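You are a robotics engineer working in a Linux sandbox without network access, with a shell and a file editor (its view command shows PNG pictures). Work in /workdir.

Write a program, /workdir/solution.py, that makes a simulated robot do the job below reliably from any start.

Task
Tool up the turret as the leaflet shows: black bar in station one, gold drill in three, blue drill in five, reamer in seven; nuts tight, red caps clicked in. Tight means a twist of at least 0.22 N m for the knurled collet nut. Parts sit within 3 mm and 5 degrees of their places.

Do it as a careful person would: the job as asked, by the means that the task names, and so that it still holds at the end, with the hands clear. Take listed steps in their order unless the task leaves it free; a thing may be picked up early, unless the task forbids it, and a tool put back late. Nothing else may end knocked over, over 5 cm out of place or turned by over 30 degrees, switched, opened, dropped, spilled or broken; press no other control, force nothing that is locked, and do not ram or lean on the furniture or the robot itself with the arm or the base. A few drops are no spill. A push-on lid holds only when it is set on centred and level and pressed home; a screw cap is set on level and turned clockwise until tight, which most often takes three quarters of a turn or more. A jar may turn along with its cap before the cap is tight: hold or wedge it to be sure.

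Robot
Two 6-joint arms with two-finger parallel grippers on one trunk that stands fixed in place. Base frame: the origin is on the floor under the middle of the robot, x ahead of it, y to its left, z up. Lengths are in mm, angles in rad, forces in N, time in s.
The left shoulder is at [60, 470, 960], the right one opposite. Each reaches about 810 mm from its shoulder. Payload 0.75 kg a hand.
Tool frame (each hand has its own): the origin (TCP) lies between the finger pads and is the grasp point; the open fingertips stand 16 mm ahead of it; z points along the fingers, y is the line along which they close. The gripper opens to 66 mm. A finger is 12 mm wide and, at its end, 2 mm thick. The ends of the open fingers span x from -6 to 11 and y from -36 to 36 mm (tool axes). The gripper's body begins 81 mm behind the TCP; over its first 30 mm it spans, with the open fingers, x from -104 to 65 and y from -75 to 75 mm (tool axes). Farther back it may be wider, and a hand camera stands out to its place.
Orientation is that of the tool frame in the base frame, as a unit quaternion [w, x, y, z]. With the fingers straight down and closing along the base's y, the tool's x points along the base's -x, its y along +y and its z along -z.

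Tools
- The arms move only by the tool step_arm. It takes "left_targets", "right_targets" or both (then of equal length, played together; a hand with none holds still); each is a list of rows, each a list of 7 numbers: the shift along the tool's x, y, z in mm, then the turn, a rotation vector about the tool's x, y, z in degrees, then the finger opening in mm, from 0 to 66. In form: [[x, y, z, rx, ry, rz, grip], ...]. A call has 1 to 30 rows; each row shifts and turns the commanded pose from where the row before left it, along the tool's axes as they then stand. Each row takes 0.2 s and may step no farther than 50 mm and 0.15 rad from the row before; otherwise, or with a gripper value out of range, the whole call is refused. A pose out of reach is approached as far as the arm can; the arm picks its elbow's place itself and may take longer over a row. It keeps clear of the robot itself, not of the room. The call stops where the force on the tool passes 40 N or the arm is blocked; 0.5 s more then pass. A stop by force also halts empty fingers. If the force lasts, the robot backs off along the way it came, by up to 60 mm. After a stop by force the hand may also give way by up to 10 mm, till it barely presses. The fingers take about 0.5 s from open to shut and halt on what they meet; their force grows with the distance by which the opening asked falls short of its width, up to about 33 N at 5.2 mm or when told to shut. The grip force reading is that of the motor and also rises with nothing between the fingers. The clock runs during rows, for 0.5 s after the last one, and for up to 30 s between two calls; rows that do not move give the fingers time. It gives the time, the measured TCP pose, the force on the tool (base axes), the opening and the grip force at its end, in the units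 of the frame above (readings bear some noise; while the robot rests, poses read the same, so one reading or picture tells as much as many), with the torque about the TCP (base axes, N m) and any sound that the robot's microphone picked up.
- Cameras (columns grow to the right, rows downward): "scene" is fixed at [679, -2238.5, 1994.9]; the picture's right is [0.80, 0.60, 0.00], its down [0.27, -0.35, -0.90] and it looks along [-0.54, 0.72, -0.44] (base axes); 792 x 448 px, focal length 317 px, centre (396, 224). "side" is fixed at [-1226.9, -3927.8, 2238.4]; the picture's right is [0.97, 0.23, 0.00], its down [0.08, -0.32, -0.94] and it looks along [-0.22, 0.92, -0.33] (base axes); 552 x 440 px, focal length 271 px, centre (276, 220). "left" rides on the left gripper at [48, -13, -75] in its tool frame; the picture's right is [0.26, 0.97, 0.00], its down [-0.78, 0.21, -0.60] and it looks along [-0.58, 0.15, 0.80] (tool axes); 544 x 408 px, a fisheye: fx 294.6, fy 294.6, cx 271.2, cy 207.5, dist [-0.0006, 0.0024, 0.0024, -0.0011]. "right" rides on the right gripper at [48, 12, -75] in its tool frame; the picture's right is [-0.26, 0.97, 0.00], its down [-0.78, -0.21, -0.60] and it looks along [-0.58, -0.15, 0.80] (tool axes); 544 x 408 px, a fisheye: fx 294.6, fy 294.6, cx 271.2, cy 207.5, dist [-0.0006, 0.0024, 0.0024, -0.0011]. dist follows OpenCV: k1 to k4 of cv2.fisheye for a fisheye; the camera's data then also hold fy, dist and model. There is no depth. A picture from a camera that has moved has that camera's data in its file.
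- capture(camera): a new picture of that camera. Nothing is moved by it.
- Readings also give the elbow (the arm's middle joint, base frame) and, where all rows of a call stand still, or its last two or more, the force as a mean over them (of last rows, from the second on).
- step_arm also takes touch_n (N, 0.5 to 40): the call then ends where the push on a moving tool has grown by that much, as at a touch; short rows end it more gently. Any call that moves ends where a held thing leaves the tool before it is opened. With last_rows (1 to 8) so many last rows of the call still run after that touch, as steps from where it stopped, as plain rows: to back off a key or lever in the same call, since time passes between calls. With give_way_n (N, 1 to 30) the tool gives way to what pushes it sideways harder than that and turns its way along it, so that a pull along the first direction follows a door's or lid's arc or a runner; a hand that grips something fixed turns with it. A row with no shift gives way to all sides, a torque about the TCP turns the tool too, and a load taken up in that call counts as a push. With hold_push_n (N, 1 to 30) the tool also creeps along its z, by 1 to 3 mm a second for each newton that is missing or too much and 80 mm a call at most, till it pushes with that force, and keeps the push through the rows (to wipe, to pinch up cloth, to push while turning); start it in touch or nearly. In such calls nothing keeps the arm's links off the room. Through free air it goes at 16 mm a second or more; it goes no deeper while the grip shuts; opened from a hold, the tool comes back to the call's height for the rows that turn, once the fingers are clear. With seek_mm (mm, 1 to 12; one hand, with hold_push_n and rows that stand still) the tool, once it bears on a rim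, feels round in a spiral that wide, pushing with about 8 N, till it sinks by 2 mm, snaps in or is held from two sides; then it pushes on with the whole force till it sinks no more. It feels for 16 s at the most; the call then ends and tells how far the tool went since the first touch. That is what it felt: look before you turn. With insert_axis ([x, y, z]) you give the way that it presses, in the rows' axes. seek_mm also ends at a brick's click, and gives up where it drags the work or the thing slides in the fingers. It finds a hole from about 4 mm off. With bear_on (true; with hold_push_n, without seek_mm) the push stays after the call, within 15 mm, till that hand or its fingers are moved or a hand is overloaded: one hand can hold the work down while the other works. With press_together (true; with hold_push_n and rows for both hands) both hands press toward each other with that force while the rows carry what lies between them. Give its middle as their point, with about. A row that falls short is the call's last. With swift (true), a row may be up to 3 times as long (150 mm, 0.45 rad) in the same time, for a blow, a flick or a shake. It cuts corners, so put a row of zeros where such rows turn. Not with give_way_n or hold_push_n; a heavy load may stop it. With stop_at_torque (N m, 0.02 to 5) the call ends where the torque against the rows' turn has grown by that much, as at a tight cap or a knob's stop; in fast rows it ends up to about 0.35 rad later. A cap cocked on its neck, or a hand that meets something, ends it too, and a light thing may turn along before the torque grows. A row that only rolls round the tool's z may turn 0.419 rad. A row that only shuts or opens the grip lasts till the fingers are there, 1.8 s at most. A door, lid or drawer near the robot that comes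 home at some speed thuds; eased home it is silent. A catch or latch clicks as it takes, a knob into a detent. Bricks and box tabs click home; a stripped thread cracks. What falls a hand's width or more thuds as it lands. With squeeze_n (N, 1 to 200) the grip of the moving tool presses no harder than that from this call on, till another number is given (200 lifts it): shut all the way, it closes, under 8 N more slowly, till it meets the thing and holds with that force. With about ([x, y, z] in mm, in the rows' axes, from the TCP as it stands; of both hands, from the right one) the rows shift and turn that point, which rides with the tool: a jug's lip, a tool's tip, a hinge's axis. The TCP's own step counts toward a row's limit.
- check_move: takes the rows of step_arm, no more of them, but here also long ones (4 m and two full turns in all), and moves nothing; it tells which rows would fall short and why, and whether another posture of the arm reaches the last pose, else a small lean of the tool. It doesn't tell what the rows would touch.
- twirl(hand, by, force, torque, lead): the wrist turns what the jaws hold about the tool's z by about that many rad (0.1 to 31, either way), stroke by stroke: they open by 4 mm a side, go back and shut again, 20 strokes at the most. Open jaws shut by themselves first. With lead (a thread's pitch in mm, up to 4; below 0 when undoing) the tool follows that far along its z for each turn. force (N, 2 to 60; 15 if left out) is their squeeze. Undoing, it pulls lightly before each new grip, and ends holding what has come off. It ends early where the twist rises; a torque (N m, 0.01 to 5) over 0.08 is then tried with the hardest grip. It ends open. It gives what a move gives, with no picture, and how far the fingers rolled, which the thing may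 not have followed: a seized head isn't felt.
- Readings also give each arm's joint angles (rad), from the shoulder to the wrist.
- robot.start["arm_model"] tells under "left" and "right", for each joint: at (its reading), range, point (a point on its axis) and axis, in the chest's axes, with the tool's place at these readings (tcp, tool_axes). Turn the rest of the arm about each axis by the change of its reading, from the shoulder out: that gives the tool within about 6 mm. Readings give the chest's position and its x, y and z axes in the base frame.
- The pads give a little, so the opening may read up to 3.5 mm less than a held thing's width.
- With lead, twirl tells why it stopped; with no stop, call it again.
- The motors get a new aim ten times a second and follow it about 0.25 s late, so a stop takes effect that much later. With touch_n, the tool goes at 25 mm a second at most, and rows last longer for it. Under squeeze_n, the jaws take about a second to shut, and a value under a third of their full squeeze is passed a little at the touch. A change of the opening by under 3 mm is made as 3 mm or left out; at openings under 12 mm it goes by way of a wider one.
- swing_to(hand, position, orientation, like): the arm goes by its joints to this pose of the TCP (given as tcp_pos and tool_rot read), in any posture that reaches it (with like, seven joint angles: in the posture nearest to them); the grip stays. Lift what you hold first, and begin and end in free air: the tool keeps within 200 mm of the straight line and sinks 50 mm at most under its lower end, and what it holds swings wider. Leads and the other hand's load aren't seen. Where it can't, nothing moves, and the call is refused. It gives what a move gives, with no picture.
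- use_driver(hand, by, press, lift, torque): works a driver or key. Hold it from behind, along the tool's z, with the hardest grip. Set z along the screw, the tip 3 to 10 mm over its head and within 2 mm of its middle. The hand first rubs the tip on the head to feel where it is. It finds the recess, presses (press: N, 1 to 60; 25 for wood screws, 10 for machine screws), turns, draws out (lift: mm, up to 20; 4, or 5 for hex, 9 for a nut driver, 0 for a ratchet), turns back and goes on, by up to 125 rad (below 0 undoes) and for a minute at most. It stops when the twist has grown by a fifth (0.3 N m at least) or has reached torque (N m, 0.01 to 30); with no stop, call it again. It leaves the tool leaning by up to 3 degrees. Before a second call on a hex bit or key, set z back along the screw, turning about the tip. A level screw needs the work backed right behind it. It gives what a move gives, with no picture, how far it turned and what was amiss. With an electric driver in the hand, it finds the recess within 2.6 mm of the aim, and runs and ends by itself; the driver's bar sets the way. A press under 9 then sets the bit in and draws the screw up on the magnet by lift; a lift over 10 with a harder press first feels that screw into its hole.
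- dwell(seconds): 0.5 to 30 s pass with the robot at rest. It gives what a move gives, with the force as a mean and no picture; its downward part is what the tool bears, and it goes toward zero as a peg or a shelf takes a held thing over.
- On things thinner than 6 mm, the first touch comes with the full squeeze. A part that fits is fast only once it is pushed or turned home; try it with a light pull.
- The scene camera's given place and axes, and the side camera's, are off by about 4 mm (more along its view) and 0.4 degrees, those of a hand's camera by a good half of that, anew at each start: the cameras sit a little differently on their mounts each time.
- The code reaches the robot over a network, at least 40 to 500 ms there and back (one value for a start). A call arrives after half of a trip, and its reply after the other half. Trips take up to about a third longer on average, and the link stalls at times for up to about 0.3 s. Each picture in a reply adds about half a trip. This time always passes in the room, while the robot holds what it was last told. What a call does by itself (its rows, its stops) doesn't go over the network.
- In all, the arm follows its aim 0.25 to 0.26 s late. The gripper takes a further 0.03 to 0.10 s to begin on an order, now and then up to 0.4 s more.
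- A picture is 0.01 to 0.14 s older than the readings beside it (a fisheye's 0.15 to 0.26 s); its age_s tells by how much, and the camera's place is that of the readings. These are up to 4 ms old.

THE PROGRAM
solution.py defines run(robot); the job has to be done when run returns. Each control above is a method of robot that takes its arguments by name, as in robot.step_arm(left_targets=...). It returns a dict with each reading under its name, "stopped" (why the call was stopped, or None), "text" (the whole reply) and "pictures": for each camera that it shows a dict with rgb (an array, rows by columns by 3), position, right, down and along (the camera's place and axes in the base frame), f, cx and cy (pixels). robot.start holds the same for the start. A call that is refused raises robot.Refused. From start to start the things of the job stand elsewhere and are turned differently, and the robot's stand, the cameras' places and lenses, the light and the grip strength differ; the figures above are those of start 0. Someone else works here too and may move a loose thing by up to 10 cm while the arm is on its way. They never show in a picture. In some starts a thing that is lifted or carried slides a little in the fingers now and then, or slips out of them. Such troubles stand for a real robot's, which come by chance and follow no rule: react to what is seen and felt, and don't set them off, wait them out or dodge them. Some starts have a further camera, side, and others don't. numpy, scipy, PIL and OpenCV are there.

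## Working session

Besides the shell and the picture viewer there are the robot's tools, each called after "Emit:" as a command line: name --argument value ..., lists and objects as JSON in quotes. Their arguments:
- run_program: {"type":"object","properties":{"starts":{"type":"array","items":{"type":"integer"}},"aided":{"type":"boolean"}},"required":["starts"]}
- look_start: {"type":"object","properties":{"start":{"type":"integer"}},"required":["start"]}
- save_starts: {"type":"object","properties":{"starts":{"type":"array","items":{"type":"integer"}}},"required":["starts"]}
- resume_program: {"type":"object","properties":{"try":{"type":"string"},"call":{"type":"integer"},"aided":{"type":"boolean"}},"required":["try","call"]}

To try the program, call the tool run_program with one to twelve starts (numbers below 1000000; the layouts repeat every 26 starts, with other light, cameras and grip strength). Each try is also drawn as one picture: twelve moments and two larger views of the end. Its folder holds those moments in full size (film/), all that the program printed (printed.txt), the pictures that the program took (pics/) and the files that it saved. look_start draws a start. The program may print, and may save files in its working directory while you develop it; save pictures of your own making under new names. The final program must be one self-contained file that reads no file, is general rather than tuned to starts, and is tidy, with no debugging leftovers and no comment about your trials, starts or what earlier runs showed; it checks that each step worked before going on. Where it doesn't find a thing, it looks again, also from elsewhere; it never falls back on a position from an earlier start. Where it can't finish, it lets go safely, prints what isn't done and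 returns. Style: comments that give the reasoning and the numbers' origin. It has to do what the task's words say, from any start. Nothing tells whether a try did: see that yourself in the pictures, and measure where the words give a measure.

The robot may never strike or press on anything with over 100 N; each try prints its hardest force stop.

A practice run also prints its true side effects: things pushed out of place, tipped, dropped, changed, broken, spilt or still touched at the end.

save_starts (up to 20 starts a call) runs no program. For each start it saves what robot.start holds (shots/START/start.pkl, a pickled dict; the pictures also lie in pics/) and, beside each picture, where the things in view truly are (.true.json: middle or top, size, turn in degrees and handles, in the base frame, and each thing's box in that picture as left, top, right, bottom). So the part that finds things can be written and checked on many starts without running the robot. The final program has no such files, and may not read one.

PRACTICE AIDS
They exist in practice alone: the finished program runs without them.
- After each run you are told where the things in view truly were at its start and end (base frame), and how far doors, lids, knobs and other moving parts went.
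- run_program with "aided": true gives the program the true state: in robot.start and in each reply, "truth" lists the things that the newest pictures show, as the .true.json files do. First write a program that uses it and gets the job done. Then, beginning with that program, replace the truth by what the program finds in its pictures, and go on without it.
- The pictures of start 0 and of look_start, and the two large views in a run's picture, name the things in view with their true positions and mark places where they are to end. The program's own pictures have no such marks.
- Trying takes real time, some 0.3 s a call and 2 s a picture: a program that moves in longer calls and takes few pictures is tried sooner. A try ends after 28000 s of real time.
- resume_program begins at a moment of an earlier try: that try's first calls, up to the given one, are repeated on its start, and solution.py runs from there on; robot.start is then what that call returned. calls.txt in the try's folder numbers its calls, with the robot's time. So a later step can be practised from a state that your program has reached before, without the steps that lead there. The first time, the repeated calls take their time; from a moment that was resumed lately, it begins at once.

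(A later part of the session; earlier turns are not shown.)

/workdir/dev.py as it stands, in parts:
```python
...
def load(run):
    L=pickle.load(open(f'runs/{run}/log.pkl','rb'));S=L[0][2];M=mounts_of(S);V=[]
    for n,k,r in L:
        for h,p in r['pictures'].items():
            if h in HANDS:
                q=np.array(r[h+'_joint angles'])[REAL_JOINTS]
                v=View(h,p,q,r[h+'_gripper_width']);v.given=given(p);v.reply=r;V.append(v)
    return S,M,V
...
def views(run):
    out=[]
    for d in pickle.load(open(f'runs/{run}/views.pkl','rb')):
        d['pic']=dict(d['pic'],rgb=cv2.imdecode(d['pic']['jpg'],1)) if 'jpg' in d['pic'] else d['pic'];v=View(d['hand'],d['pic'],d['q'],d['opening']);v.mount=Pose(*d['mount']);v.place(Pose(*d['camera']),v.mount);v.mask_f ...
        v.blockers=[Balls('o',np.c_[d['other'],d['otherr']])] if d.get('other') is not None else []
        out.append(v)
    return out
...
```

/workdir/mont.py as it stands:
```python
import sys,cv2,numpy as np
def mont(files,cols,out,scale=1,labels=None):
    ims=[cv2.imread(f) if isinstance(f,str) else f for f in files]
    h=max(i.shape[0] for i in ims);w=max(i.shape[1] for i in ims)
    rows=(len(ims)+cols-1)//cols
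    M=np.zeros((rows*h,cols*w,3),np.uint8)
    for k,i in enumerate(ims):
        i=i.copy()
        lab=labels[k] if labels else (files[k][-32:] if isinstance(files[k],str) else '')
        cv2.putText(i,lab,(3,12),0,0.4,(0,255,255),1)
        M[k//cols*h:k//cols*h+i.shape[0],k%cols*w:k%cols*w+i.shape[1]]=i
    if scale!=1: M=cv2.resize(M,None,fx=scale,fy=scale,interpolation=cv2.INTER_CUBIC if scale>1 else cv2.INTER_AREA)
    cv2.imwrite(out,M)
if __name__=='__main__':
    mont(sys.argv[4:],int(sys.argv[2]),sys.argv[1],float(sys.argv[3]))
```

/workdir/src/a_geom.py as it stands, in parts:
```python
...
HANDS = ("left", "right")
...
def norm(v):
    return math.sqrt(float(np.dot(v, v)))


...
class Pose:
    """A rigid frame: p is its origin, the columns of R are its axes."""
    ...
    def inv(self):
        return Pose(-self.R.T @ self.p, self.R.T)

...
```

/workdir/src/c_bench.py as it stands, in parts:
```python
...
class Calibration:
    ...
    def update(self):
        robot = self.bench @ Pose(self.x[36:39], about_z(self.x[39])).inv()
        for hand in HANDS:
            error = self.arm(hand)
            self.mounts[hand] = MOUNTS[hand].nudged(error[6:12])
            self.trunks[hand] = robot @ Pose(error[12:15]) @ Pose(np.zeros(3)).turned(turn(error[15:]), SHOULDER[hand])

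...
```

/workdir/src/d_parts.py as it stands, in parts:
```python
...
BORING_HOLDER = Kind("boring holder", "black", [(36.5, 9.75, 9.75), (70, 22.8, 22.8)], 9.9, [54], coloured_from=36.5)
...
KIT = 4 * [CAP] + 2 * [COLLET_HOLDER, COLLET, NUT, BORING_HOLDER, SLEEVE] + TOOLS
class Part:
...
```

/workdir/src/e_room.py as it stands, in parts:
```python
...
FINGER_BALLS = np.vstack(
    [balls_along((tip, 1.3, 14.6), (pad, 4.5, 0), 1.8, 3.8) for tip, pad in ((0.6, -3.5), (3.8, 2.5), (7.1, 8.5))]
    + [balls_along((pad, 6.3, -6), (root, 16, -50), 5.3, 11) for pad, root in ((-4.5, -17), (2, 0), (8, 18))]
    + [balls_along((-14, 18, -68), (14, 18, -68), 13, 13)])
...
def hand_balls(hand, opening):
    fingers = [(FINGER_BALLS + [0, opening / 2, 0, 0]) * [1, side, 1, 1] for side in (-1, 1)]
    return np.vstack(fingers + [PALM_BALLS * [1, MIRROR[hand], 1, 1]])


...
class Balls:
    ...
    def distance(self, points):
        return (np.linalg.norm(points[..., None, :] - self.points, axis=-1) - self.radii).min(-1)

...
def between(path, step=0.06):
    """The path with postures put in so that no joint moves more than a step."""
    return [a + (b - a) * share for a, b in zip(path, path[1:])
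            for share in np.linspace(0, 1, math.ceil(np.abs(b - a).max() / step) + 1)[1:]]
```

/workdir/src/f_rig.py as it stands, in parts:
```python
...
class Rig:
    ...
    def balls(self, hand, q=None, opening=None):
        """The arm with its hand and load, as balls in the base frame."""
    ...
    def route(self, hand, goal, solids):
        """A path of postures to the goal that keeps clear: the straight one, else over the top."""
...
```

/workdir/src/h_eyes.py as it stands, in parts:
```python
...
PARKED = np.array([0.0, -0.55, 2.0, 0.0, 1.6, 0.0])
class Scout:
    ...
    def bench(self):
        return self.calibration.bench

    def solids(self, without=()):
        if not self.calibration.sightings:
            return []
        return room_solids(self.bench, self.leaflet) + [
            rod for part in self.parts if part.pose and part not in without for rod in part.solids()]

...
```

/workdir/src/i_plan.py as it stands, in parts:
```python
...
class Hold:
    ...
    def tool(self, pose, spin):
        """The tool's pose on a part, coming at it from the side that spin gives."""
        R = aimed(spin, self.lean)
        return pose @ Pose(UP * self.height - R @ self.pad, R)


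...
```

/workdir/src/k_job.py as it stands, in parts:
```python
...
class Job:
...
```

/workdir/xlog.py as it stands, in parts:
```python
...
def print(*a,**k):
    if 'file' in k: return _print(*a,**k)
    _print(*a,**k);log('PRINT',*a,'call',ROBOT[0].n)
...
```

View /workdir/v/a.png

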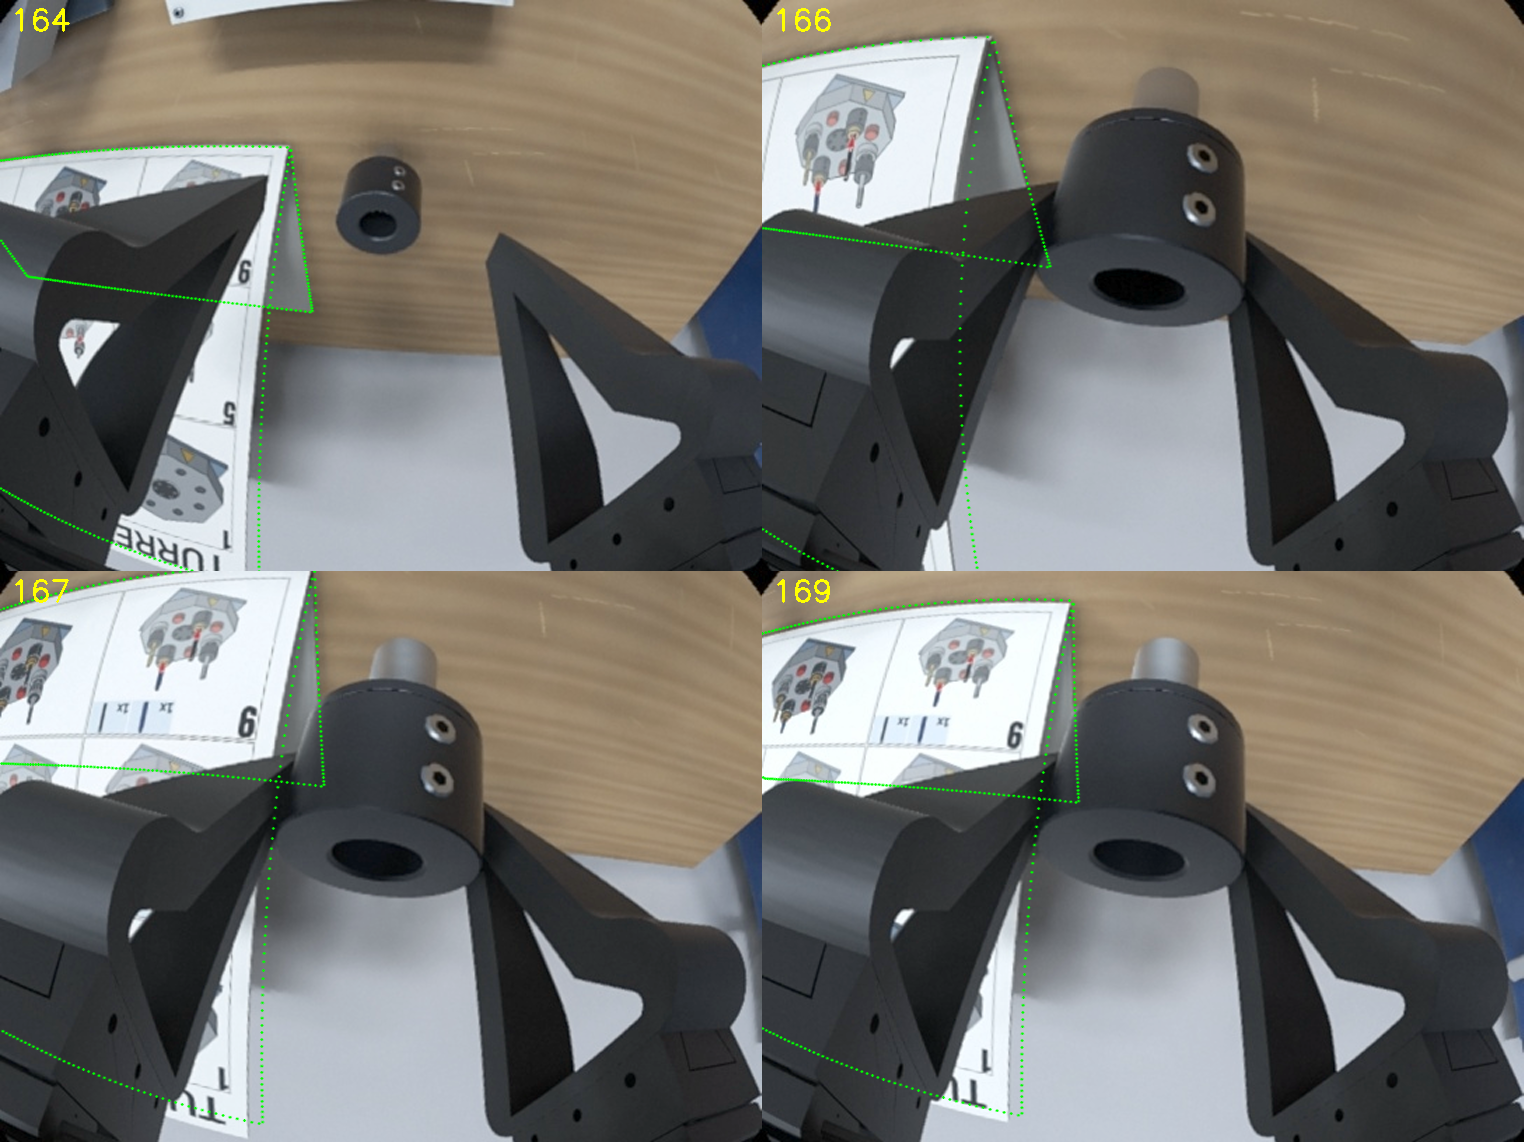

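```bash
cd /workdir && cat > off.py <<'E'
from dev import *
class Fake:
    Refused=Exception
    def __init__(s):
        s.start=pickle.load(open('/workdir/shots/5/start.pkl','rb'))
KINDS={k.name:k for k in KIT}
def P1(p): return None if p is None else Pose(*p)
def job_from(path):
    job=Job(Fake());sc=job.scout;st=pickle.load(open(path,'rb'));c=sc.calibration
    c.x,c.guess,c.doubt=st['x'],st['guess'],st['doubt'];c.sightings=[(h,q,P1(s),i) for h,q,s,i in st['sight']];c.mount_sightings=[(h,P1(m),i) for h,m,i in st['ms']]
    c.bench=P1(st['bench']);c.update();sc.parts=[]
    for n,p,g,k in st['parts']:
        part=Part(KINDS[n],P1(p));part.grasp=P1(g);sc.parts.append(part)
        if k is not None: part.step=job.steps[k];part.step.part=part
    for s,d in zip(job.steps,st['done']): s.done=s.clicked=d
    sc.calibrated=True;sc.leaflet=P1(st['leaflet']);sc.wood=st['wood']
    for h in HANDS: job.rig.arms[h].q=PARKED.copy()
    return job
def nearest(balls,solids,n=3):
    out=[]
    for s in solids:
        d=s.distance(balls[:,:3])-balls[:,3];i=d.argmin();out.append((round(float(d[i]),1),s.name,int(i),balls[i].round()))
    return sorted(out,key=lambda t:t[0])[:n]
E
cat > t32.py <<'E'
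from off import *
job=job_from('runs/031_start5/state_13.pkl');rig=job.rig;sc=job.scout
S=pickle.load(open('runs/031_start5/servo.pkl','rb'))
part=[p for p in sc.parts if p.kind is BORING_HOLDER and not p.step][0]
V=views('031_start5');part.grasp=Pose(*V[166].d['held'][1]);part.pose=None;rig.arms['left'].load=part;rig.arms['left'].opening=44
print(len(hand_balls('left',44)),len(FINGER_BALLS),sc.bench.p)
for s in S:
    if 978<=s['call']<=996:
        print(s['call'],s['n'],'q0',s['q0'],'q',s['q'],'goal',s['goal'],'F',s['F'],s['M'])
        print('   tool',sc.bench.inv()(rig.calibration.tool('left',s['q']).p),nearest(rig.balls('left',s['q']),sc.solids()))
        if s['call'] in (981,986,991,996):
            rig.arms['left'].q=s['q0'];p=rig.route('left',s['goal'],sc.solids())
            for q in between([s['q0']]+p,.12): print('       ',q,sc.bench.inv()(rig.calibration.tool('left',q).p).round(),nearest(rig.balls('left',q),sc.solids(),1))
E
python3 t32.py | cut -c1-330 | head -70
```

```text
120 40 [499.46   3.39 740.  ]
978 1 q0 [ 0.28  1.03  0.79 -0.03  0.75  0.09] q [ 0.28  1.02  0.79 -0.03  0.76  0.09] goal [ 0.28  1.02  0.78 -0.03  0.76  0.09] F [ 12.6  -3.4 -10.5] [-0.06 -0.17 -0.09]
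   tool [228.17 265.97  85.28] [(21.2, 'table', 122, array([725., 269., 767.,   6.])), (39.3, 'leaflet', 2, array([727., 244., 818.,   3.])), (61.4, 'leaflet base', 123, array([729., 266., 767.,   6.]))]
981 4 q0 [ 0.28  1.02  0.79 -0.03  0.76  0.09] q [ 0.31  0.99  0.66 -0.04  0.98  0.12] goal [ 1.03  0.56  1.41 -0.45  0.76  0.96] F [-18.6   5.4  -3.5] [-0.06 -0.06  0.07]
   tool [215.54 251.5  130.72] [(45.0, 'leaflet', 123, array([712., 252., 813.,   6.])), (66.5, 'table', 120, array([716., 256., 813.,   6.])), (78.2, 'leaflet base', 123, array([712., 252., 813.,   6.]))]
        [ 0.28  0.98  0.71 -0.03  0.88  0.09] [230. 265. 130.] [(47.9, 'leaflet', 162, array([741., 255., 856.,   6.]))]
        [ 0.28  0.95  0.63 -0.03  0.99  0.08] [228. 266. 175.] [(58.8, 'leaflet', 123, array([729., 265., 857.,   6.]))]
        [ 0.39  0.88  0.72 -0.08  0.99  0.19] [196. 210. 186.] [(85.3, 'leaflet', 120, array([699., 213., 868.,   6.]))]
        [ 0.5   0.81  0.81 -0.12  0.99  0.3 ] [158. 159. 196.] [(95.7, 'holder rack', 122, array([653., 162., 878.,   6.]))]
        [ 0.6   0.74  0.89 -0.17  0.99  0.41] [115. 114. 206.] [(71.0, 'reamer', 106, array([530., 128., 994.,  18.]))]
        [ 0.71  0.68  0.98 -0.22  0.99  0.51] [ 69.  75. 215.] [(42.3, 'reamer', 143, array([551.,  80., 934.,   6.]))]
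        [ 0.82  0.61  1.07 -0.27  0.99  0.62] [ 19.  44. 224.] [(26.7, 'reamer', 141, array([509.,  61., 943.,   6.]))]
        [ 0.92  0.54  1.16 -0.31  0.99  0.73] [-32.  19. 233.] [(53.6, 'reamer', 139, array([473.,  38., 952.,   6.]))]
        [ 1.03  0.47  1.25 -0.36  0.99  0.84] [-84.   0. 241.] [(94.5, 'gold drill', 149, array([430.,  -6., 959.,   6.]))]
        [ 1.03  0.52  1.33 -0.4   0.87  0.9 ] [-81.  -1. 196.] [(69.1, 'red cap', 123, array([418.,  -2., 878.,   6.]))]
        [ 1.03  0.56  1.41 -0.45  0.76  0.96] [-83.   0. 152.] [(25.5, 'turret', 122, array([413.,   4., 833.,   6.]))]
982 1 q0 [ 0.31  0.99  0.66 -0.04  0.98  0.12] q [ 0.28  0.99  0.63 -0.03  1.01  0.1 ] goal [ 0.31  0.99  0.64 -0.04  1.01  0.12] F [-6.3  1.7 -9.6] [-0.03 -0.18  0.09]
   tool [221.37 266.93 142.92] [(55.7, 'leaflet', 149, array([735., 264., 861.,   6.])), (78.7, 'table', 120, array([722., 271., 825.,   6.])), (97.2, 'leaflet base', 123, array([718., 267., 825.,   6.]))]
983 2 q0 [ 0.28  0.99  0.63 -0.03  1.01  0.1 ] q [ 0.31  0.98  0.59 -0.04  1.05  0.11] goal [ 0.31  0.98  0.61 -0.04  1.05  0.11] F [-12.3   4.5  -7.3] [-0.04 -0.13 -0.08]
   tool [216.83 251.22 159.03] [(57.3, 'leaflet', 120, array([718., 256., 841.,   6.])), (94.9, 'table', 120, array([718., 256., 841.,   6.])), (102.4, 'leaflet base', 123, array([714., 252., 841.,   6.]))]
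986 4 q0 [ 0.31  0.98  0.59 -0.04  1.05  0.11] q [ 0.31  0.98  0.61 -0.04  1.08  0.11] goal [ 0.49  0.68  1.43  0.24  1.44 -2.71] F [ 1.7 -0.4 -2.6] [-0.02  0.01 -0.05]
   tool [209.03 253.7  151.52] [(61.3, 'leaflet', 120, array([708., 259., 833.,   6.])), (87.4, 'table', 120, array([708., 259., 833.,   6.])), (93.1, 'holder rack', 122, array([700., 259., 834.,   6.]))]
        [ 0.31  0.92  0.59 -0.04  1.12  0.11] [209. 253. 197.] [(86.0, 'leaflet', 120, array([710., 258., 879.,   6.]))]
        [ 0.31  0.85  0.59 -0.04  1.18  0.11] [198. 257. 235.] [(117.0, 'leaflet', 120, array([700., 262., 917.,   6.]))]
        [ 0.32  0.84  0.62 -0.03  1.2  -0.01] [189. 253. 229.] [(122.7, 'leaflet', 120, array([688., 261., 911.,   6.]))]
        [ 0.33  0.83  0.65 -0.02  1.22 -0.12] [178. 250. 224.] [(128.6, 'leaflet', 120, array([677., 260., 906.,   6.]))]
        [ 0.33  0.81  0.68 -0.01  1.24 -0.24] [168. 246. 218.] [(120.1, 'holder rack', 123, array([661., 256., 901.,   6.]))]
        [ 0.34  0.8   0.71  0.01  1.26 -0.35] [157. 243. 213.] [(112.1, 'holder rack', 123, array([650., 256., 896.,   6.]))]
        [ 0.35  0.79  0.75  0.02  1.28 -0.47] [146. 240. 209.] [(105.2, 'holder rack', 123, array([638., 255., 892.,   6.]))]
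        [ 0.36  0.78  0.78  0.03  1.3  -0.58] [135. 237. 204.] [(99.6, 'holder rack', 123, array([627., 255., 888.,   6.]))]
        [ 0.36  0.76  0.81  0.04  1.32 -0.7 ] [123. 234. 200.] [(95.1, 'holder rack', 120, array([621., 254., 884.,   6.]))]
        [ 0.37  0.75  0.84  0.05  1.34 -0.81] [112. 231. 196.] [(91.5, 'holder rack', 120, array([610., 253., 881.,   6.]))]
        [ 0.38  0.74  0.87  0.06  1.36 -0.93] [100. 229. 193.] [(88.3, 'holder rack', 120, array([599., 252., 878.,   6.]))]
        [ 0.38  0.73  0.9   0.08  1.38 -1.04] [ 88. 227. 189.] [(85.3, 'holder rack', 120, array([588., 250., 875.,   6.]))]
        [ 0.39  0.71  0.93  0.09  1.4  -1.16] [ 76. 225. 187.] [(82.4, 'holder rack', 120, array([577., 249., 872.,   6.]))]
        [ 0.4   0.7   0.97  0.1   1.42 -1.27] [ 63. 223. 184.] [(79.8, 'holder rack', 120, array([565., 247., 869.,   6.]))]
        [ 0.41  0.69  1.    0.11  1.44 -1.39] [ 51. 222. 182.] [(77.4, 'holder rack', 120, array([554., 245., 867.,   6.]))]
        [ 0.41  0.68  1.03  0.12  1.46 -1.5 ] [ 39. 221. 180.] [(75.1, 'holder rack', 120, array([542., 243., 865.,   6.]))]
        [ 0.42  0.66  1.06  0.14  1.48 -1.62] [ 26. 220. 178.] [(73.1, 'holder rack', 120, array([530., 241., 863.,   6.]))]
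        [ 0.43  0.65  1.09  0.15  1.5  -1.73] [ 13. 219. 176.] [(71.3, 'holder rack', 120, array([517., 239., 861.,   6.]))]
        [ 0.44  0.64  1.12  0.16  1.52 -1.85] [  0. 219. 175.] [(69.8, 'holder rack', 120, array([505., 237., 859.,   6.]))]
        [ 0.44  0.63  1.16  0.17  1.54 -1.96] [-12. 218. 175.] [(68.5, 'holder rack', 120, array([492., 235., 858.,   6.]))]
        [ 0.45  0.61  1.19  0.18  1.56 -2.08] [-25. 218. 174.] [(67.5, 'holder rack', 120, array([478., 233., 857.,   6.]))]
        [ 0.46  0.6   1.22  0.19  1.58 -2.19] [-38. 218. 174.] [(66.9, 'holder rack', 120, array([465., 231., 856.,   6.]))]
        [ 0.46  0.59  1.25  0.21  1.6  -2.31] [-51. 219. 174.] [(66.7, 'holder rack', 120, array([451., 229., 856.,   6.]))]
        [ 0.47  0.58  1.28  0.22  1.62 -2.42] [-64. 219. 174.] [(68.0, 'holder rack', 121, array([441., 225., 857.,   6.]))]
        [ 0.48  0.56  1.31  0.23  1.64 -2.54] [-76. 220. 175.] [(72.0, 'holder rack', 122, array([429., 227., 857.,   6.]))]
        [ 0.49  0.55  1.34  0.24  1.66 -2.65] [-89. 221. 176.] [(78.5, 'holder rack', 122, array([414., 225., 858.,   6.]))]
        [ 0.49  0.62  1.39  0.24  1.55 -2.68] [-87. 219. 131.] [(42.5, 'holder rack', 122, array([416., 223., 813.,   6.]))]
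        [ 0.49  0.68  1.43  0.24  1.44 -2.71] [-90. 220.  86.] [(22.2, 'table', 120, array([406., 223., 768.,   6.]))]
987 1 q0 [ 0.31  0.98  0.61 -0.04  1.08  0.11] q [ 0.31  0.97  0.59 -0.04  1.12  0.11] goal [ 0.31  0.98  0.59 -0.04  1.11  0.11] F [ 1.4 -0.2 -8.6] [ 0.05 -0.07  0.02]
   tool [208.31 254.31 163.31] [(68.9, 'leaflet', 120, array([707., 260., 845.,   6.])), (99.0, 'holder rack', 122, array([699., 260., 846.,   6.])), (99.2, 'table', 120, array([707., 260., 845.,   6.]))]
988 1 q0 [ 0.31  0.97  0.59 -0.04  1.12  0.11] q [ 0.31  0.98  0.54 -0.04  1.15  0.11] goal [ 0.31  0.98  0.54 -0.04  1.16  0.1 ] F [-24.    8.7  -6.4] [-0.01 -0.13 -0.07]
   tool [208.63 253.87 172.23] [(73.9, 'leaflet', 120, array([707., 259., 854.,   6.])), (104.7, 'holder rack', 122, array([700., 259., 855.,   6.])), (108.1, 'table', 120, array([707., 259., 854.,   6.]))]
991 4 q0 [ 0.31  0.98  0.54 -0.04  1.15  0.11] q [ 0.31  0.98  0.55 -0.04  1.17  0.11] goal [ 0.49  0.68  1.43  0.24  1.44 -2.7 ] F [12.8 -4.3 -2.2] [ 0.03  0.05 -0.01]
   tool [202.57 256.05 161.85] [(74.7, 'leaflet', 120, array([699., 262., 844.,   6.])), (92.0, 'holder rack', 122, array([691., 262., 845.,   6.])), (97.8, 'table', 120, array([699., 262., 844.,   6.]))]
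        [ 0.31  0.91  0.54 -0.04  1.22  0.11] [199. 257. 211.] [(104.5, 'leaflet', 120, array([698., 262., 893.,   6.]))]
        [ 0.31  0.85  0.54 -0.04  1.29  0.11] [187. 261. 249.] [(136.8, 'leaflet', 120, array([686., 266., 931.,   6.]))]
        [ 0.32  0.83  0.57 -0.03  1.3  -0.01] [177. 257. 243.] [(142.0, 'leaflet', 120, array([675., 265., 925.,   6.]))]
        [ 0.33  0.82  0.61 -0.01  1.32 -0.13] [167. 253. 237.] [(136.5, 'holder rack', 123, array([659., 261., 919.,   6.]))]
        [ 0.33  0.81  0.64 -0.    1.34 -0.25] [157. 249. 231.] [(128.3, 'holder rack', 123, array([648., 260., 914.,   6.]))]
        [ 0.34  0.79  0.68  0.01  1.35 -0.37] [147. 245. 225.] [(121.2, 'holder rack', 123, array([637., 259., 909.,   6.]))]
        [ 0.35  0.78  0.71  0.02  1.37 -0.49] [136. 242. 220.] [(115.2, 'holder rack', 123, array([626., 259., 904.,   6.]))]
        [ 0.36  0.77  0.75  0.03  1.38 -0.61] [124. 238. 215.] [(110.0, 'holder rack', 120, array([620., 258., 899.,   6.]))]
        [ 0.37  0.76  0.78  0.05  1.4  -0.73] [113. 235. 210.] [(105.7, 'holder rack', 120, array([609., 257., 895.,   6.]))]
        [ 0.37  0.74  0.82  0.06  1.42 -0.85] [101. 233. 206.] [(101.7, 'holder rack', 120, array([599., 256., 891.,   6.]))]
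        [ 0.38  0.73  0.85  0.07  1.43 -0.97] [ 90. 230. 202.] [(97.8, 'holder rack', 120, array([588., 254., 887.,   6.]))]
        [ 0.39  0.72  0.89  0.08  1.45 -1.09] [ 78. 228. 198.] [(94.2, 'holder rack', 120, array([577., 252., 884.,   6.]))]
        [ 0.4   0.7   0.92  0.09  1.47 -1.21] [ 65. 226. 195.] [(90.7, 'holder rack', 120, array([565., 250., 880.,   6.]))]
        [ 0.4   0.69  0.96  0.11  1.48 -1.33] [ 53. 224. 191.] [(87.4, 'holder rack', 120, array([554., 248., 877.,   6.]))]
```

```bash
cd /workdir && cat > t33.py <<'E'
from dev import *
R=[]
for f in glob.glob('runs/*/servo.pkl'):
    for s in pickle.load(open(f,'rb')):
        if 'F' in s and s['aim'] is None and not s['k'].get('pressing') and s['n']>=1:
            R.append((s['q'][2],norm(s['F']),s['q'][4],s['n'],f[5:8],s['call'],s['load']))
A=np.array([r[:4] for r in R]);print(len(A))
for lo,hi in ((.4,.55),(.55,.65),(.65,.75),(.75,.85),(.85,1),(1,1.2),(1.2,1.5),(1.5,3)):
    m=(A[:,0]>=lo)&(A[:,0]<hi)
    if m.any(): print(lo,hi,m.sum(),np.percentile(A[m,1],[50,90,99,100]))
print(sorted(R,key=lambda r:-r[1])[:15])
E
python3 t33.py; grep -h "stopped" runs/*/log.txt | cut -c1-150 | sort | uniq -c | sort -rn | head
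```

```text
650
0.4 0.55 3 [26.12 26.28 26.31 26.32]
0.55 0.65 12 [18.17 22.74 25.95 26.34]
0.65 0.75 22 [20.67 24.74 27.27 27.74]
0.75 0.85 28 [19.18 22.99 25.86 26.16]
0.85 1 91 [16.94 21.59 26.7  27.49]
1 1.2 130 [14.95 18.49 19.86 21.04]
1.2 1.5 138 [11.59 15.68 17.05 18.6 ]
1.5 3 226 [ 7.75 11.51 12.84 13.45]
[(np.float64(0.651289660550265), 27.737880236240116, np.float64(0.9663075252392451), 2, '031', 940, 'boring holder'), (np.float64(0.9422964694699925), 27.485814523131744, np.float64(0.6841378834477062), 1, '031', 421, 'collet holder'), (np.float64(0.8870857113962992), 26.61090002235926, np.float64(0.7397234118578832), 1, '031', 419, 'collet holder'), (np.float64(0.6066212518217005), 26.34274093559742, np.float64(1.2556300596655092), 2, '031', 215, 'red cap'), (np.float64(0.5433854361157701), 26.318244622314765, np.float64(1.1509968340958985), 1, '031', 988, 'boring holder'), (np.float64(0.7968624627408418), 26.155114222652518, np.float64(0.6933178492595758), 1, '031', 546, 'reamer'), (np.float64(0.5008252438732732), 26.120490041344937, np.float64(1.2244716355072969), 1, '031', 992, 'boring holder'), (np.float64(0.679626584145918), 25.529982373671942, np.float64(0.6324884366509949), 1, '031', 504, 'spring collet'), (np.float64(0.8312625001270012), 25.07269431074371, np.float64(0.660400984106102), 1, '031', 547, 'reamer'), (np.float64(0.739875680185498), 24.976388850272173, np.float64(0.6910601652914687), 1, '031', 467, 'spring collet'), (np.float64(0.8624291808900452), 24.64305175906588, np.float64(0.7731711298250583), 1, '031', 770, 'collet nut'), (np.float64(0.867028703629464), 23.449946695035365, np.float64(0.7684929499196397), 2, '031', 418, 'collet holder'), (np.float64(0.9222041871838444), 23.38610698684157, np.float64(0.5313361053701344), 1, '031', 491,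 None), (np.float64(0.8422022227549696), 23.07314456245615, np.float64(1.507524272559248), 2, '023', 11, None), (np.float64(0.8153721236593189), 22.952559770099715, np.float64(0.8127771731192645), 1, '031', 769, 'collet nut')]
      2 PRINT Putting down the boring holder: the left arm was stopped in row 3 (left hand): the force on the tool passed its limit at 40 N (the readings are 
      1 PRINT At the boring holder of station 1: the left arm was stopped in row 5 (left hand): the force on the tool passed its limit at 40 N (the readings a
      1   turn     t744 [-1.65 -2.91  0.88] F [-0.4 -1.8  1. ] M [0.55, -0.14, 0.34] w 41.5 33.2 {'stopped': 'stopped in row 2 (left hand): the force on the t
      1   seek     t87 [1.65 0.26 0.96] F [6.2 8.6 1.5] M [0.09, 0.09, 0.02] w 28.3 33.1 {'stopped': 'stopped in row 5 (right hand): it sank and bears again, 
      1   seek     t87 [ 1.21 -0.52  0.75] F [-4.3  5.2  0.6] M [-0.14, -0.14, 0.04] w 30.7 33.3 {'stopped': 'stopped in row 5 (left hand): it sank and bears 
      1   seek     t163 [ 1.14 -1.37  1.23] F [ 1.9 -3.6  2.7] M [0.18, 0.03, -0.01] w 30.7 32.3 {'stopped': 'stopped in row 5 (left hand): it sank and bears 
      1   line     t322 [ 1.93 -4.18 33.71] F [ 2.3 -5.8 -1.8] M [0.04, -0.01, 0.1] w 44.2 32.8 {'stopped': "stopped in row 8 (left hand): the force on the to
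      1       !! 991 stopped in row 3 (left hand): the force on the tool passed its limit at 40 N (the readings are from after the stop); the commanded pose i
      1       !! 986 stopped in row 3 (left hand): the force on the tool passed its limit at 40 N (the readings are from after the stop); the commanded pose i
      1       !! 981 stopped in row 5 (left hand): the force on the tool passed its limit at 40 N (the readings are from after the stop); the commanded pose i
```

```bash
cd /workdir && cat t20.py; ls shots; ls shots/5/pics; python3 - <<'E'
import json
d=json.load(open('/workdir/shots/1/pics/000_scene.true.json'));print(type(d), d.keys() if isinstance(d,dict) else '')
for k in d:
    print(k,str(d[k])[:1500])
E
```

```text
from dev import *
class FakeRig:
    def __init__(s,O): s.calibration=Calibration(); s.calibration.put_bench(O)
def layout(n):
    T={}
    for f in glob.glob(f'shots/{n}/pics/*.true.json'):
        d=json.load(open(f))
        for t in (d if isinstance(d,list) else d.get('things',d)): T[(t['name'],tuple(t['centre']))]=t
    T=list(T.values())
    d=[t for t in T if t['name']=='twist drill'][0]['centre']
    O=np.array([round((d[0]-60)/5)*5,round((d[1]+192.5)/10)*10,740.])
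    parts=[]
    for t in T:
        k=KN.get(t['name'])
        if k is None: continue
        c=np.array(t['centre'])
        if t['tilt']<4: parts.append(Part(k,Pose([c[0],c[1],t['foot_top_z'][0]])))
        else:
            R=about_z((t['yaw']-90)*DEG)@about_y(t['tilt']*DEG)
            parts.append(Part(k,Pose(c-R[:,2]*k.length/2,R)))
    for k,s in zip(TOOLS,TOOL_SLOTS):
        if not any(p.kind is k for p in parts): parts.append(Part(k,Pose(O+s)))
    lf=[t for t in T if t['name']=='leaflet']
    if lf:
        a=(lf[0]['yaw']+90)*DEG;c=np.array(lf[0]['centre'])-O;c[2]=0
        lf=Pose(c-96.5*flat(a),about_z(a))
    else: lf=Pose([230.,0,0])
    return O,parts,lf
if __name__=='__main__':
  for n in map(int,sys.argv[1:]):
    O,parts,lf=layout(n);rig=FakeRig(O);B=rig.calibration.bench;t0=time.time();out=[]
    def solids(wo=None): return room_solids(B,lf)+[r for p in parts if p is not wo for r in p.solids()]
    for st in leaflet_steps():
        tag='%s%d'%(st.kind.name.split()[0][:3]+st.kind.name.split()[-1][:1],st.number);legs=[]
        for it in range(4):
            best=None
            for p in parts:
                if p.kind is st.kind and not p.step:
                    tg=st.site(B,solids(p))
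                    r=first_leg(rig,Site(p.kind,p.pose,solids(p)),tg,best[0] if best else math.inf)
                    if r: best=(*r,p,tg)
            if not best: break
            c,leg,p,tg=best;p.pose=leg.target.pose;legs.append('%s%d/%.0f'%(leg.hold.hand[0],round(leg.hold.lean/DEG),leg.cost))
            if leg.target is tg: break
        if not best or leg.target is not tg:
            legs.append('NONE' if any(p.kind is st.kind and not p.step for p in parts) else 'absent')
            p=next((p for p in parts if p.kind is st.kind and not p.step),None)
            if p is None: p=Part(st.kind,None);parts.append(p)
            else:
                for nm,site in (('src',Site(p.kind,p.pose,solids(p))),('dst',st.site(B,solids(p)))):
                    print('   ',tag,nm,site.pose.p,site.pose.p-O,'lift',site.lift,['%s%d/%.0f'%(h.hand[0],round(h.lean/DEG),a.cost) for c,h in holds_of(p.kind) for a in [best_approach(rig,h,site)] if a])
                    print('       near',[(s.name,round(float(s.distance(site.pose.p+UP*20)))) for s in site.solids if s.distance(site.pose.p+UP*20)<70], 'leaflet',lf.p,heading(lf.R[:,0])/DEG)
            p.pose=st.pose(B)
        p.step=st;st.part=p
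        out.append(tag+':'+'>'.join(legs))
    print(n,O[:2],'%.0fs'%(time.time()-t0),' '.join(out),flush=True)
0
1
10
11
12
13
14
15
16
17
18
19
2
20
21
22
23
24
25
3
4
5
6
7
8
9
000_left.json
000_left.png
000_left.true.json
000_right.json
000_right.png
000_right.true.json
000_scene.json
000_scene.png
000_scene.true.json
000_side.json
000_side.png
000_side.true.json
<class 'dict'> dict_keys(['time_s', 'things'])
time_s 0.0
things [{'name': 'boring holder', 'centre': [335.0, 404.0, 775.0], 'size': [46.0, 46.0, 70.0], 'yaw': 148.0, 'tilt': 0, 'foot_top_z': [740.0, 810.0], 'box': [547, 231, 554, 240]}, {'name': 'reducing sleeve', 'centre': [320.0, 158.0, 759.0], 'size': [30.0, 30.0, 39.0], 'yaw': 31.0, 'tilt': 0, 'foot_top_z': [740.0, 779.0]}, {'name': 'boring holder', 'centre': [554.0, 149.0, 775.0], 'size': [46.0, 46.0, 70.0], 'yaw': 95.0, 'tilt': 0, 'foot_top_z': [740.0, 810.0], 'box': [571, 251, 579, 261]}, {'name': 'reducing sleeve', 'centre': [618.0, -342.0, 759.0], 'size': [30.0, 30.0, 39.0], 'yaw': -47.0, 'tilt': 0, 'foot_top_z': [740.0, 779.0], 'box': [570, 292, 576, 300]}, {'name': 'collet holder', 'centre': [321.0, 204.0, 763.0], 'size': [46.0, 46.0, 76.0], 'yaw': -90.0, 'tilt': 90, 'foot_top_z': [739.0, 787.0], 'box': [536, 243, 548, 249]}, {'name': 'spring collet', 'centre': [628.0, -267.0, 759.0], 'size': [24.0, 24.0, 38.0], 'yaw': -46.0, 'tilt': 0, 'foot_top_z': [740.0, 778.0]}, {'name': 'collet holder', 'centre': [644.0, 341.0, 778.0], 'size': [46.0, 46.0, 76.0], 'yaw': -71.0, 'tilt': 0, 'foot_top_z': [740.0, 816.0], 'box': [588, 244, 595, 254]}, {'name': 'spring collet', 'centre': [274.0, -158.0, 759.0], 'size': [24.0, 24.0, 38.0], 'yaw': 151.0, 'tilt': 0, 'foot_top_z': [740.0, 778.0]}, {'name': 'twist drill', 'centre': [505.0, -173.0, 801.0], 'size': [12.0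, 12.0, 112.0], 'yaw': -90.0, 'tilt': 0, 'foot_top_z': [745.0, 857.0]}, {'name': 'boring bar', 'centre': [505.0, -227.0, 794.0], 'siz
```

```bash
cd /workdir && grep -E "click_in|feel_down|lower" runs/031_start5/log.txt | cut -c1-330 | head -75
```

```text
   feel_down True -0.0,-0.3,20.4(0) 0.1,1.1,17.3(-2) 0.9,2.2,12.9(-1) 0.5,1.5,8.5(0) -0.3,0.4,4.7(1) -0.2,0.4,2.2(0) 0.3,1.3,1.4(-2) 0.5,1.6,-0.7(-2) 0.3,1.5,-2.6(-1) 0.1,1.5,-5.2(0) F [2.8 3.6 3.9] lead [0. 0. 0.] call 88
   lower None 0.1,1.5,9.3(0) 1.1,2.5,5.3(-5) 0.6,2.4,4.3(-7) 0.6,2.3,4.2(-10) 0.7,2.4,4.2(-13) 0.9,2.5,4.2(-16) F [-6.  -4.9 21.5] lead [ -0.6  -0.9 -16.1] call 93
   click_in None 0.9,2.5,4.2(-16) F [-6.  -4.9 21.5] lead [ -0.6  -0.9 -16.1] call 93
   feel_down True 4.0,-0.9,20.2(0) 2.2,0.8,17.5(-2) 1.7,1.5,15.3(-3) 0.9,1.0,10.5(-3) -0.0,0.3,7.0(0) 0.0,0.5,5.3(-1) 0.0,0.2,2.4(0) -0.3,0.3,-0.1(0) -0.3,0.2,-2.5(-0) -0.2,0.8,-5.3(0) F [2.6 1.7 2.8] lead [0. 0. 0.] call 124
   lower None -0.2,0.8,9.2(0) 0.1,0.9,2.1(-2) 0.6,1.4,2.0(-3) 0.7,1.5,1.9(-6) F [-1.  -1.   9.7] lead [-0.4 -0.5 -5.7] call 127
   click_in None 0.7,1.5,1.9(-6) 0.7,1.2,0.9(-9) F [ 0.6  0.9 12.9] lead [-1.8 -1.5 -8.7] call 128
   feel_down True 2.8,-3.1,19.8(0) 0.5,-1.6,13.9(1) 0.5,0.0,9.6(-0) 0.7,0.6,7.0(-1) 1.0,1.6,5.6(-1) 1.3,2.1,5.3(-2) 1.6,2.8,4.6(-4) 1.2,2.2,2.0(-4) 0.9,1.3,0.3(-1) F [2.  2.5 4.2] lead [0. 0. 0.] call 159
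   lower None 0.9,1.3,0.3(0) 1.2,2.0,0.5(-3) 1.6,3.3,0.3(-6) F [-1.6 -2.5  7.8] lead [-0.5 -1.7 -5.9] call 161
   feel_down True -1.9,-1.6,21.0(0) -0.6,-0.7,16.1(-0) -0.6,-0.9,10.8(0) 1.3,-1.5,9.6(-3) 1.5,-1.4,6.9(-3) 0.6,-0.5,4.0(0) 0.5,-0.4,1.7(-0) 0.4,-0.0,-0.3(-0) 0.1,0.8,-4.3(2) F [-2.   2.2  2.9] lead [0. 0. 0.] call 193
   lower None 0.1,0.8,10.2(0) 0.9,0.4,3.0(-3) 1.1,0.4,2.7(-3) 1.6,0.0,2.1(-5) F [-1.7  0.5 10.6] lead [-0.5  0.3 -5.1] call 196
   click_in None 1.6,0.0,2.1(-5) 1.1,0.2,1.3(-8) F [ 0.  -0.9 12.8] lead [-1.2  1.5 -8.3] call 197
   feel_down True 0.7,0.0,17.6(0) -0.2,1.0,12.3(0) -0.1,1.0,9.3(-1) 0.1,0.9,6.2(0) 1.3,1.5,3.6(0) 1.1,0.8,1.2(-0) 1.0,0.7,0.5(-2) F [6.1 4.3 6.1] lead [-0.5 -0.3 -1.8] call 227
   lower None 1.0,0.7,0.5(-2) 1.0,0.7,0.5(-5) 1.1,0.8,0.5(-8) F [-1.6 -1.2 13. ] lead [-0.6 -0.3 -7.8] call 229
   feel_down True 0.3,-2.6,18.9(0) 0.2,-0.9,13.6(0) 0.0,-0.8,10.0(-1) -0.1,-0.6,5.4(1) -0.2,-0.4,3.3(-0) 0.5,0.4,1.1(-0) 0.5,0.5,-1.6(0) 0.7,0.6,-3.5(-1) 1.0,0.2,-5.4(-1) F [ 1.  -1.3 -0.2] lead [0. 0. 0.] call 392
   lower None 1.0,0.2,31.1(0) 1.1,0.4,21.4(-0) 1.0,0.2,11.3(0) 1.2,0.2,1.3(0) 1.5,-0.1,-0.1(-2) 2.1,-0.7,-0.5(-4) 2.4,-1.2,-0.6(-7) F [-3.4  1.2  8.9] lead [-0.8  0.9 -7.2] call 398
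   feel_down True 1.9,2.1,16.2(0) 3.1,2.1,14.5(-3) 1.7,1.3,11.9(-5) 1.5,0.3,12.1(-4) 1.5,-1.9,12.1(-8) 0.6,-0.3,6.9(-7) 0.7,-0.6,7.0(-3) -0.2,1.2,1.7(0) -0.3,0.2,2.0(-3) -0.1,-0.2,2.3(-6) 0.4,-1.2,2.8(-9) 0.5,-1.6,2.7(-8) -1.0,-0.2,-1.2(-5) -0.3,-1.1,-0.7(-3) 0.3,-0.9,-1.2(-5) 1.0,-1.2,-1.2(-7) 1.3,-0.8,-4.1(-7) F [ 5.7 -7.2 -2.
   lower None 1.3,-0.8,32.4(0) 1.1,-1.0,26.7(-4) 1.6,-0.9,15.9(1) 1.9,-0.7,7.5(-1) 2.4,-1.3,1.6(-1) 3.1,-2.1,1.4(-3) 3.4,-2.3,1.0(-5) F [-3.6  3.9  6.2] lead [-0.5  0.7 -5.3] call 443
   feel_down True 3.7,-2.6,17.5(0) 3.4,-2.2,14.5(-2) 4.3,-2.1,13.3(-4) 4.2,-1.8,10.9(-6) 0.8,-0.6,6.9(0) 0.8,-0.3,6.2(-2) 1.0,-0.1,5.5(-4) 1.0,0.3,4.2(-5) -0.5,0.0,0.8(1) -0.5,0.3,1.1(-3) -0.4,0.8,1.5(-6) 0.0,1.4,1.9(-9) -0.4,1.4,1.0(-8) -0.7,1.3,-0.6(-9) -0.8,0.9,-3.0(-0) -0.4,1.5,-2.5(-3) -1.0,1.3,-4.8(-3) F [1.8 2.2 3.3] lead
   lower None -1.4,2.5,20.1(0) -1.3,1.9,10.3(-0) -0.8,2.6,1.7(-1) -0.6,3.2,1.8(-3) -0.1,3.9,1.5(-6) F [-2.6 -2.3  8. ] lead [-0.4 -1.  -5.8] call 488
   feel_down True 3.1,-2.8,21.5(0) 1.4,-1.2,17.0(-1) 0.9,-1.2,11.1(1) 0.6,-0.1,8.8(-1) 0.2,-0.5,3.7(2) 0.8,-0.1,2.9(-2) -0.4,0.5,0.2(-1) -1.1,0.1,-4.3(2) F [-4.9 -3.7  2.3] lead [0. 0. 0.] call 518
   lower None -1.0,0.4,20.8(0) 0.3,1.2,13.4(-3) 0.1,0.7,2.6(1) -0.4,0.9,0.5(-1) 0.1,1.7,0.4(-3) 0.2,1.6,0.4(-6) F [ 0.7 -2.3  9.4] lead [-0.4 -0.5 -5.9] call 523
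   feel_down True -1.1,0.8,17.1(0) -0.8,1.7,18.1(-6) -0.8,1.6,16.2(-9) -1.0,1.7,14.5(-12) -2.1,1.3,10.5(-13) -1.5,2.0,11.4(-4) -1.1,1.1,9.3(-6) 0.2,1.2,9.7(-3) 0.2,0.6,7.6(-5) 0.1,0.1,4.4(1) -0.3,-0.3,2.7(-1) -0.2,-0.1,-0.6(1) -0.1,0.2,-3.1(-0) -0.1,0.4,-5.3(-0) F [-0.8 -0.6  3.4] lead [0. 0. 0.] call 562
   lower None -0.2,0.9,32.9(0) 0.0,2.4,29.2(-6) 0.8,4.1,24.3(-11) -0.1,2.9,5.8(-3) 0.0,3.5,1.8(-2) 0.4,3.8,1.7(-3) 0.7,4.1,1.7(-6) F [-3.7 -3.2  9. ] lead [-0.5 -0.4 -5.9] call 568
   feel_down True 1.5,-1.6,20.7(0) 1.2,-0.6,15.6(0) 1.1,-0.6,11.2(-1) 0.6,-1.0,6.7(1) 1.3,-0.7,4.4(-0) 0.4,-1.5,2.1(-0) 0.9,-1.3,-2.4(2) 1.1,-0.8,-4.1(-1) F [-0.9 -2.5  2.1] lead [0. 0. 0.] call 599
   lower None 0.4,0.7,33.9(0) 1.0,2.8,26.2(-2) 1.2,3.0,16.3(-0) 1.2,3.2,5.0(1) 1.0,3.1,1.2(-1) 1.4,3.1,-1.4(-0) 1.5,3.1,-4.2(-0) 2.2,3.6,-4.3(-3) 2.9,4.4,-4.1(-6) F [1.9 0.1 8.4] lead [-0.9 -1.  -6.1] call 607
   feel_down True -1.4,-1.8,17.0(0) -1.2,-1.9,13.3(-1) -1.7,-1.9,8.2(1) -1.8,-2.0,4.9(1) -1.6,-2.1,2.9(-0) -1.0,-1.9,0.4(0) -0.5,-1.4,-1.2(-1) 0.0,-0.6,-3.4(-0) -0.1,-0.6,-4.8(-1) F [ 0.6 -1.9  3. ] lead [0. 0. 0.] call 638
   feel_down True 0.3,-0.0,17.8(0) 0.4,0.3,13.0(-0) 0.4,0.4,8.7(0) 0.2,0.4,6.4(-1) -0.1,0.2,2.4(2) -0.2,0.4,0.9(-1) F [ 1.8 -0.8  4.7] lead [0. 0. 0.] call 647
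   lower None -0.1,0.5,0.9(0) 0.2,0.1,0.8(-3) 0.5,-0.1,0.7(-6) F [-3.3  3.8 10.3] lead [-0.5  0.3 -5.9] call 649
   feel_down True -1.2,0.6,15.6(0) -0.8,1.6,11.3(-1) -0.2,1.2,12.3(-5) 0.8,-0.0,13.3(-10) 1.4,-0.1,10.8(-12) 0.8,0.1,6.3(1) 1.2,0.3,4.4(-1) 0.9,1.4,0.3(2) 1.6,1.3,0.7(-3) 2.1,0.8,-0.2(-5) 2.4,0.4,-0.3(-7) 1.1,0.2,-3.1(-7) 0.5,0.9,-7.1(1) F [ 5.  -5.6  1.8] lead [0. 0. 0.] call 783
   feel_down True -0.4,-1.0,18.0(0) -0.2,-0.6,12.7(0) 0.1,-0.9,9.5(-1) -0.7,-0.7,4.1(2) -0.3,-1.1,4.1(-2) 0.8,-0.8,3.4(-4) 1.0,-0.8,3.2(-7) 1.0,0.2,0.2(-6) F [ 1.8 -1.1  6.3] lead [0. 0. 0.] call 794
   lower None 1.2,0.1,0.1(0) 1.7,-0.3,0.1(-3) 2.1,-0.6,0.2(-6) F [-0.8  0.5  9.7] lead [-0.6  0.5 -6. ] call 796
   feel_down True 1.7,0.9,18.2(0) 1.2,1.2,12.8(0) 1.9,-0.4,13.3(-5) -0.7,0.2,5.5(-1) -0.2,-0.3,5.1(-2) 0.5,-0.9,5.6(-5) 0.5,-0.9,5.7(-8) -0.3,-0.9,0.0(-5) 0.1,-1.5,0.4(-3) 0.4,-1.8,-1.3(-4) 1.8,-0.9,-2.8(-1) 1.9,-0.7,-2.9(-2) 1.0,0.3,-8.4(1) F [ 16.3 -15.5  -5.6] lead [0. 0. 0.] call 954
   lower None 1.0,0.3,28.1(0) 0.8,0.1,23.6(-5) 1.0,0.3,18.0(-10) 2.7,-0.9,15.2(-7) 2.7,-1.1,5.7(-6) 3.3,-1.7,0.3(-0) 3.8,-1.7,-0.1(-3) 3.8,-1.9,-0.2(-5) F [ 1.7 -0.5  6.1] lead [-0.3  0.2 -5.5] call 961
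   feel_down True 2.1,0.0,20.1(0) 0.8,1.0,14.3(1) 0.2,-0.1,9.2(0) -0.6,0.1,6.9(-1) -0.7,0.3,3.5(1) -1.3,0.3,0.6(0) F [ 0.5 -0.1 -1. ] lead [0. 0. 0.] call 1005
   lower None -1.3,0.3,0.6(0) -1.2,0.1,0.3(-3) -1.1,0.0,0.2(-6) F [-5.6  4.   8. ] lead [-0.2  0.1 -5.6] call 1007
   feel_down True 1.8,-2.2,20.5(0) 1.7,-1.3,15.6(-0) 0.7,0.2,11.0(-0) 0.5,0.6,7.3(0) 0.4,0.1,5.0(-0) 0.4,0.9,1.8(1) 0.5,0.7,-0.9(0) 1.0,0.3,-2.2(-1) 1.0,0.3,-5.1(-1) F [ 1.5 -0.7  0. ] lead [0. 0. 0.] call 1075
   lower None 1.0,0.3,31.4(0) 1.4,0.2,21.4(0) 1.4,-0.2,11.1(0) 1.7,-0.4,1.4(-0) 1.9,-0.9,0.4(-2) 2.5,-1.6,0.3(-5) 2.6,-1.6,0.2(-8) F [-1.7  3.7  8.2] lead [-0.7  0.8 -7.8] call 1081
   feel_down True -1.0,-3.5,21.2(0) 0.4,-2.7,18.4(-2) 1.2,-2.3,13.5(-0) 0.9,-1.5,8.8(0) 1.3,-0.9,6.6(-1) 0.0,1.0,1.0(3) 0.2,0.6,0.3(-2) 0.5,0.2,0.1(-4) 1.4,-0.8,-0.2(-6) 0.8,-0.1,-5.6(-3) F [ 1.6 -0.7  2.3] lead [0. 0. 0.] call 1112
   lower None 0.6,0.1,23.4(0) 0.5,0.2,15.2(-2) 0.6,0.0,4.3(1) 1.2,-0.5,2.6(-3) 1.5,-0.5,2.4(-5) F [ 0.9 -2.1  9.3] lead [-0.5  0.4 -5.4] call 1116
   feel_down True 1.9,-2.9,19.6(0) 0.1,0.7,15.6(-1) 0.3,0.5,11.2(-1) 0.0,0.2,6.6(1) -0.3,-0.2,3.7(0) -0.1,0.4,2.3(-1) -0.3,-0.2,-1.7(2) -0.1,0.5,-1.8(-2) -0.3,0.5,-4.6(-2) F [1.3 2.1 2.7] lead [0. 0. 0.] call 1147
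   lower None -0.0,1.4,24.3(0) -0.2,1.5,13.5(1) -0.0,1.5,4.0(-1) 0.0,1.4,1.6(-2) 0.4,1.9,1.6(-3) 0.8,2.4,1.5(-6) F [-4.3 -4.9 10.5] lead [-0.5 -0.8 -5.9] call 1152
   feel_down True 3.1,-0.7,23.3(0) 1.8,0.3,18.3(-0) 1.5,0.3,13.7(-0) 1.4,0.2,8.4(1) 0.9,-0.6,5.5(0) 0.9,-0.0,4.0(-1) -0.2,0.6,1.7(-0) -0.0,1.1,-0.4(-0) 0.2,1.9,-1.0(-2) 0.3,1.8,-3.2(-2) 0.2,1.8,-5.0(-1) F [2.  2.9 4.3] lead [0. 0. 0.] call 1190
   lower None 0.4,1.4,34.0(0) 0.4,1.3,23.1(1) 0.5,1.3,14.1(-1) 0.5,1.3,3.6(0) 0.5,1.5,0.2(-0) 0.8,1.6,-2.4(-0) 0.9,1.8,-2.4(-3) 1.2,2.8,-2.3(-6) F [ 0.3  0.4 10.5] lead [-0.2 -0.9 -6.1] call 1197
   feel_down True -1.2,-2.8,19.4(0) 0.2,-1.4,16.3(-2) -0.1,-0.4,11.2(0) 0.9,-1.2,10.8(-3) -0.0,-0.1,5.8(-2) 0.5,0.4,5.0(-2) 0.9,0.0,4.6(-4) 1.6,-0.4,4.2(-6) 1.0,1.0,-1.8(-2) 1.0,1.0,-1.9(-2) 1.2,1.2,-3.2(-4) 1.2,0.9,-4.4(-1) F [ 8.8 -8.7 -0.5] lead [-0.5 -0.4 -1.3] call 1273
   lower None 1.1,1.3,34.6(-1) 2.0,1.0,31.3(-8) 3.4,0.1,28.5(-15) F [ 1.9 -2.3  5.5] lead [ -1.6   0.3 -15.1] call 1275
   feel_down True 3.1,-1.8,21.1(0) -0.2,0.6,17.0(-1) 0.3,1.1,12.6(-1) -0.5,0.1,7.6(1) -0.9,-0.1,4.9(0) -0.4,0.5,1.9(1) -0.5,0.4,0.3(-1) 0.2,1.3,-1.0(-1) 0.3,2.0,-1.7(-2) -0.0,1.6,-5.5(-0) F [4.2 4.5 2.5] lead [0. 0. 0.] call 1309
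   lower None -0.0,0.7,33.4(0) 0.0,0.8,26.6(-3) 0.1,1.3,16.5(0) 0.1,1.2,6.8(-0) 0.3,1.5,-0.1(0) 0.5,1.8,-1.6(-1) 0.6,2.0,-1.8(-3) 0.8,2.6,-1.9(-6) F [-0.5  0.4 10.4] lead [-0.1 -0.7 -5.7] call 1316
```

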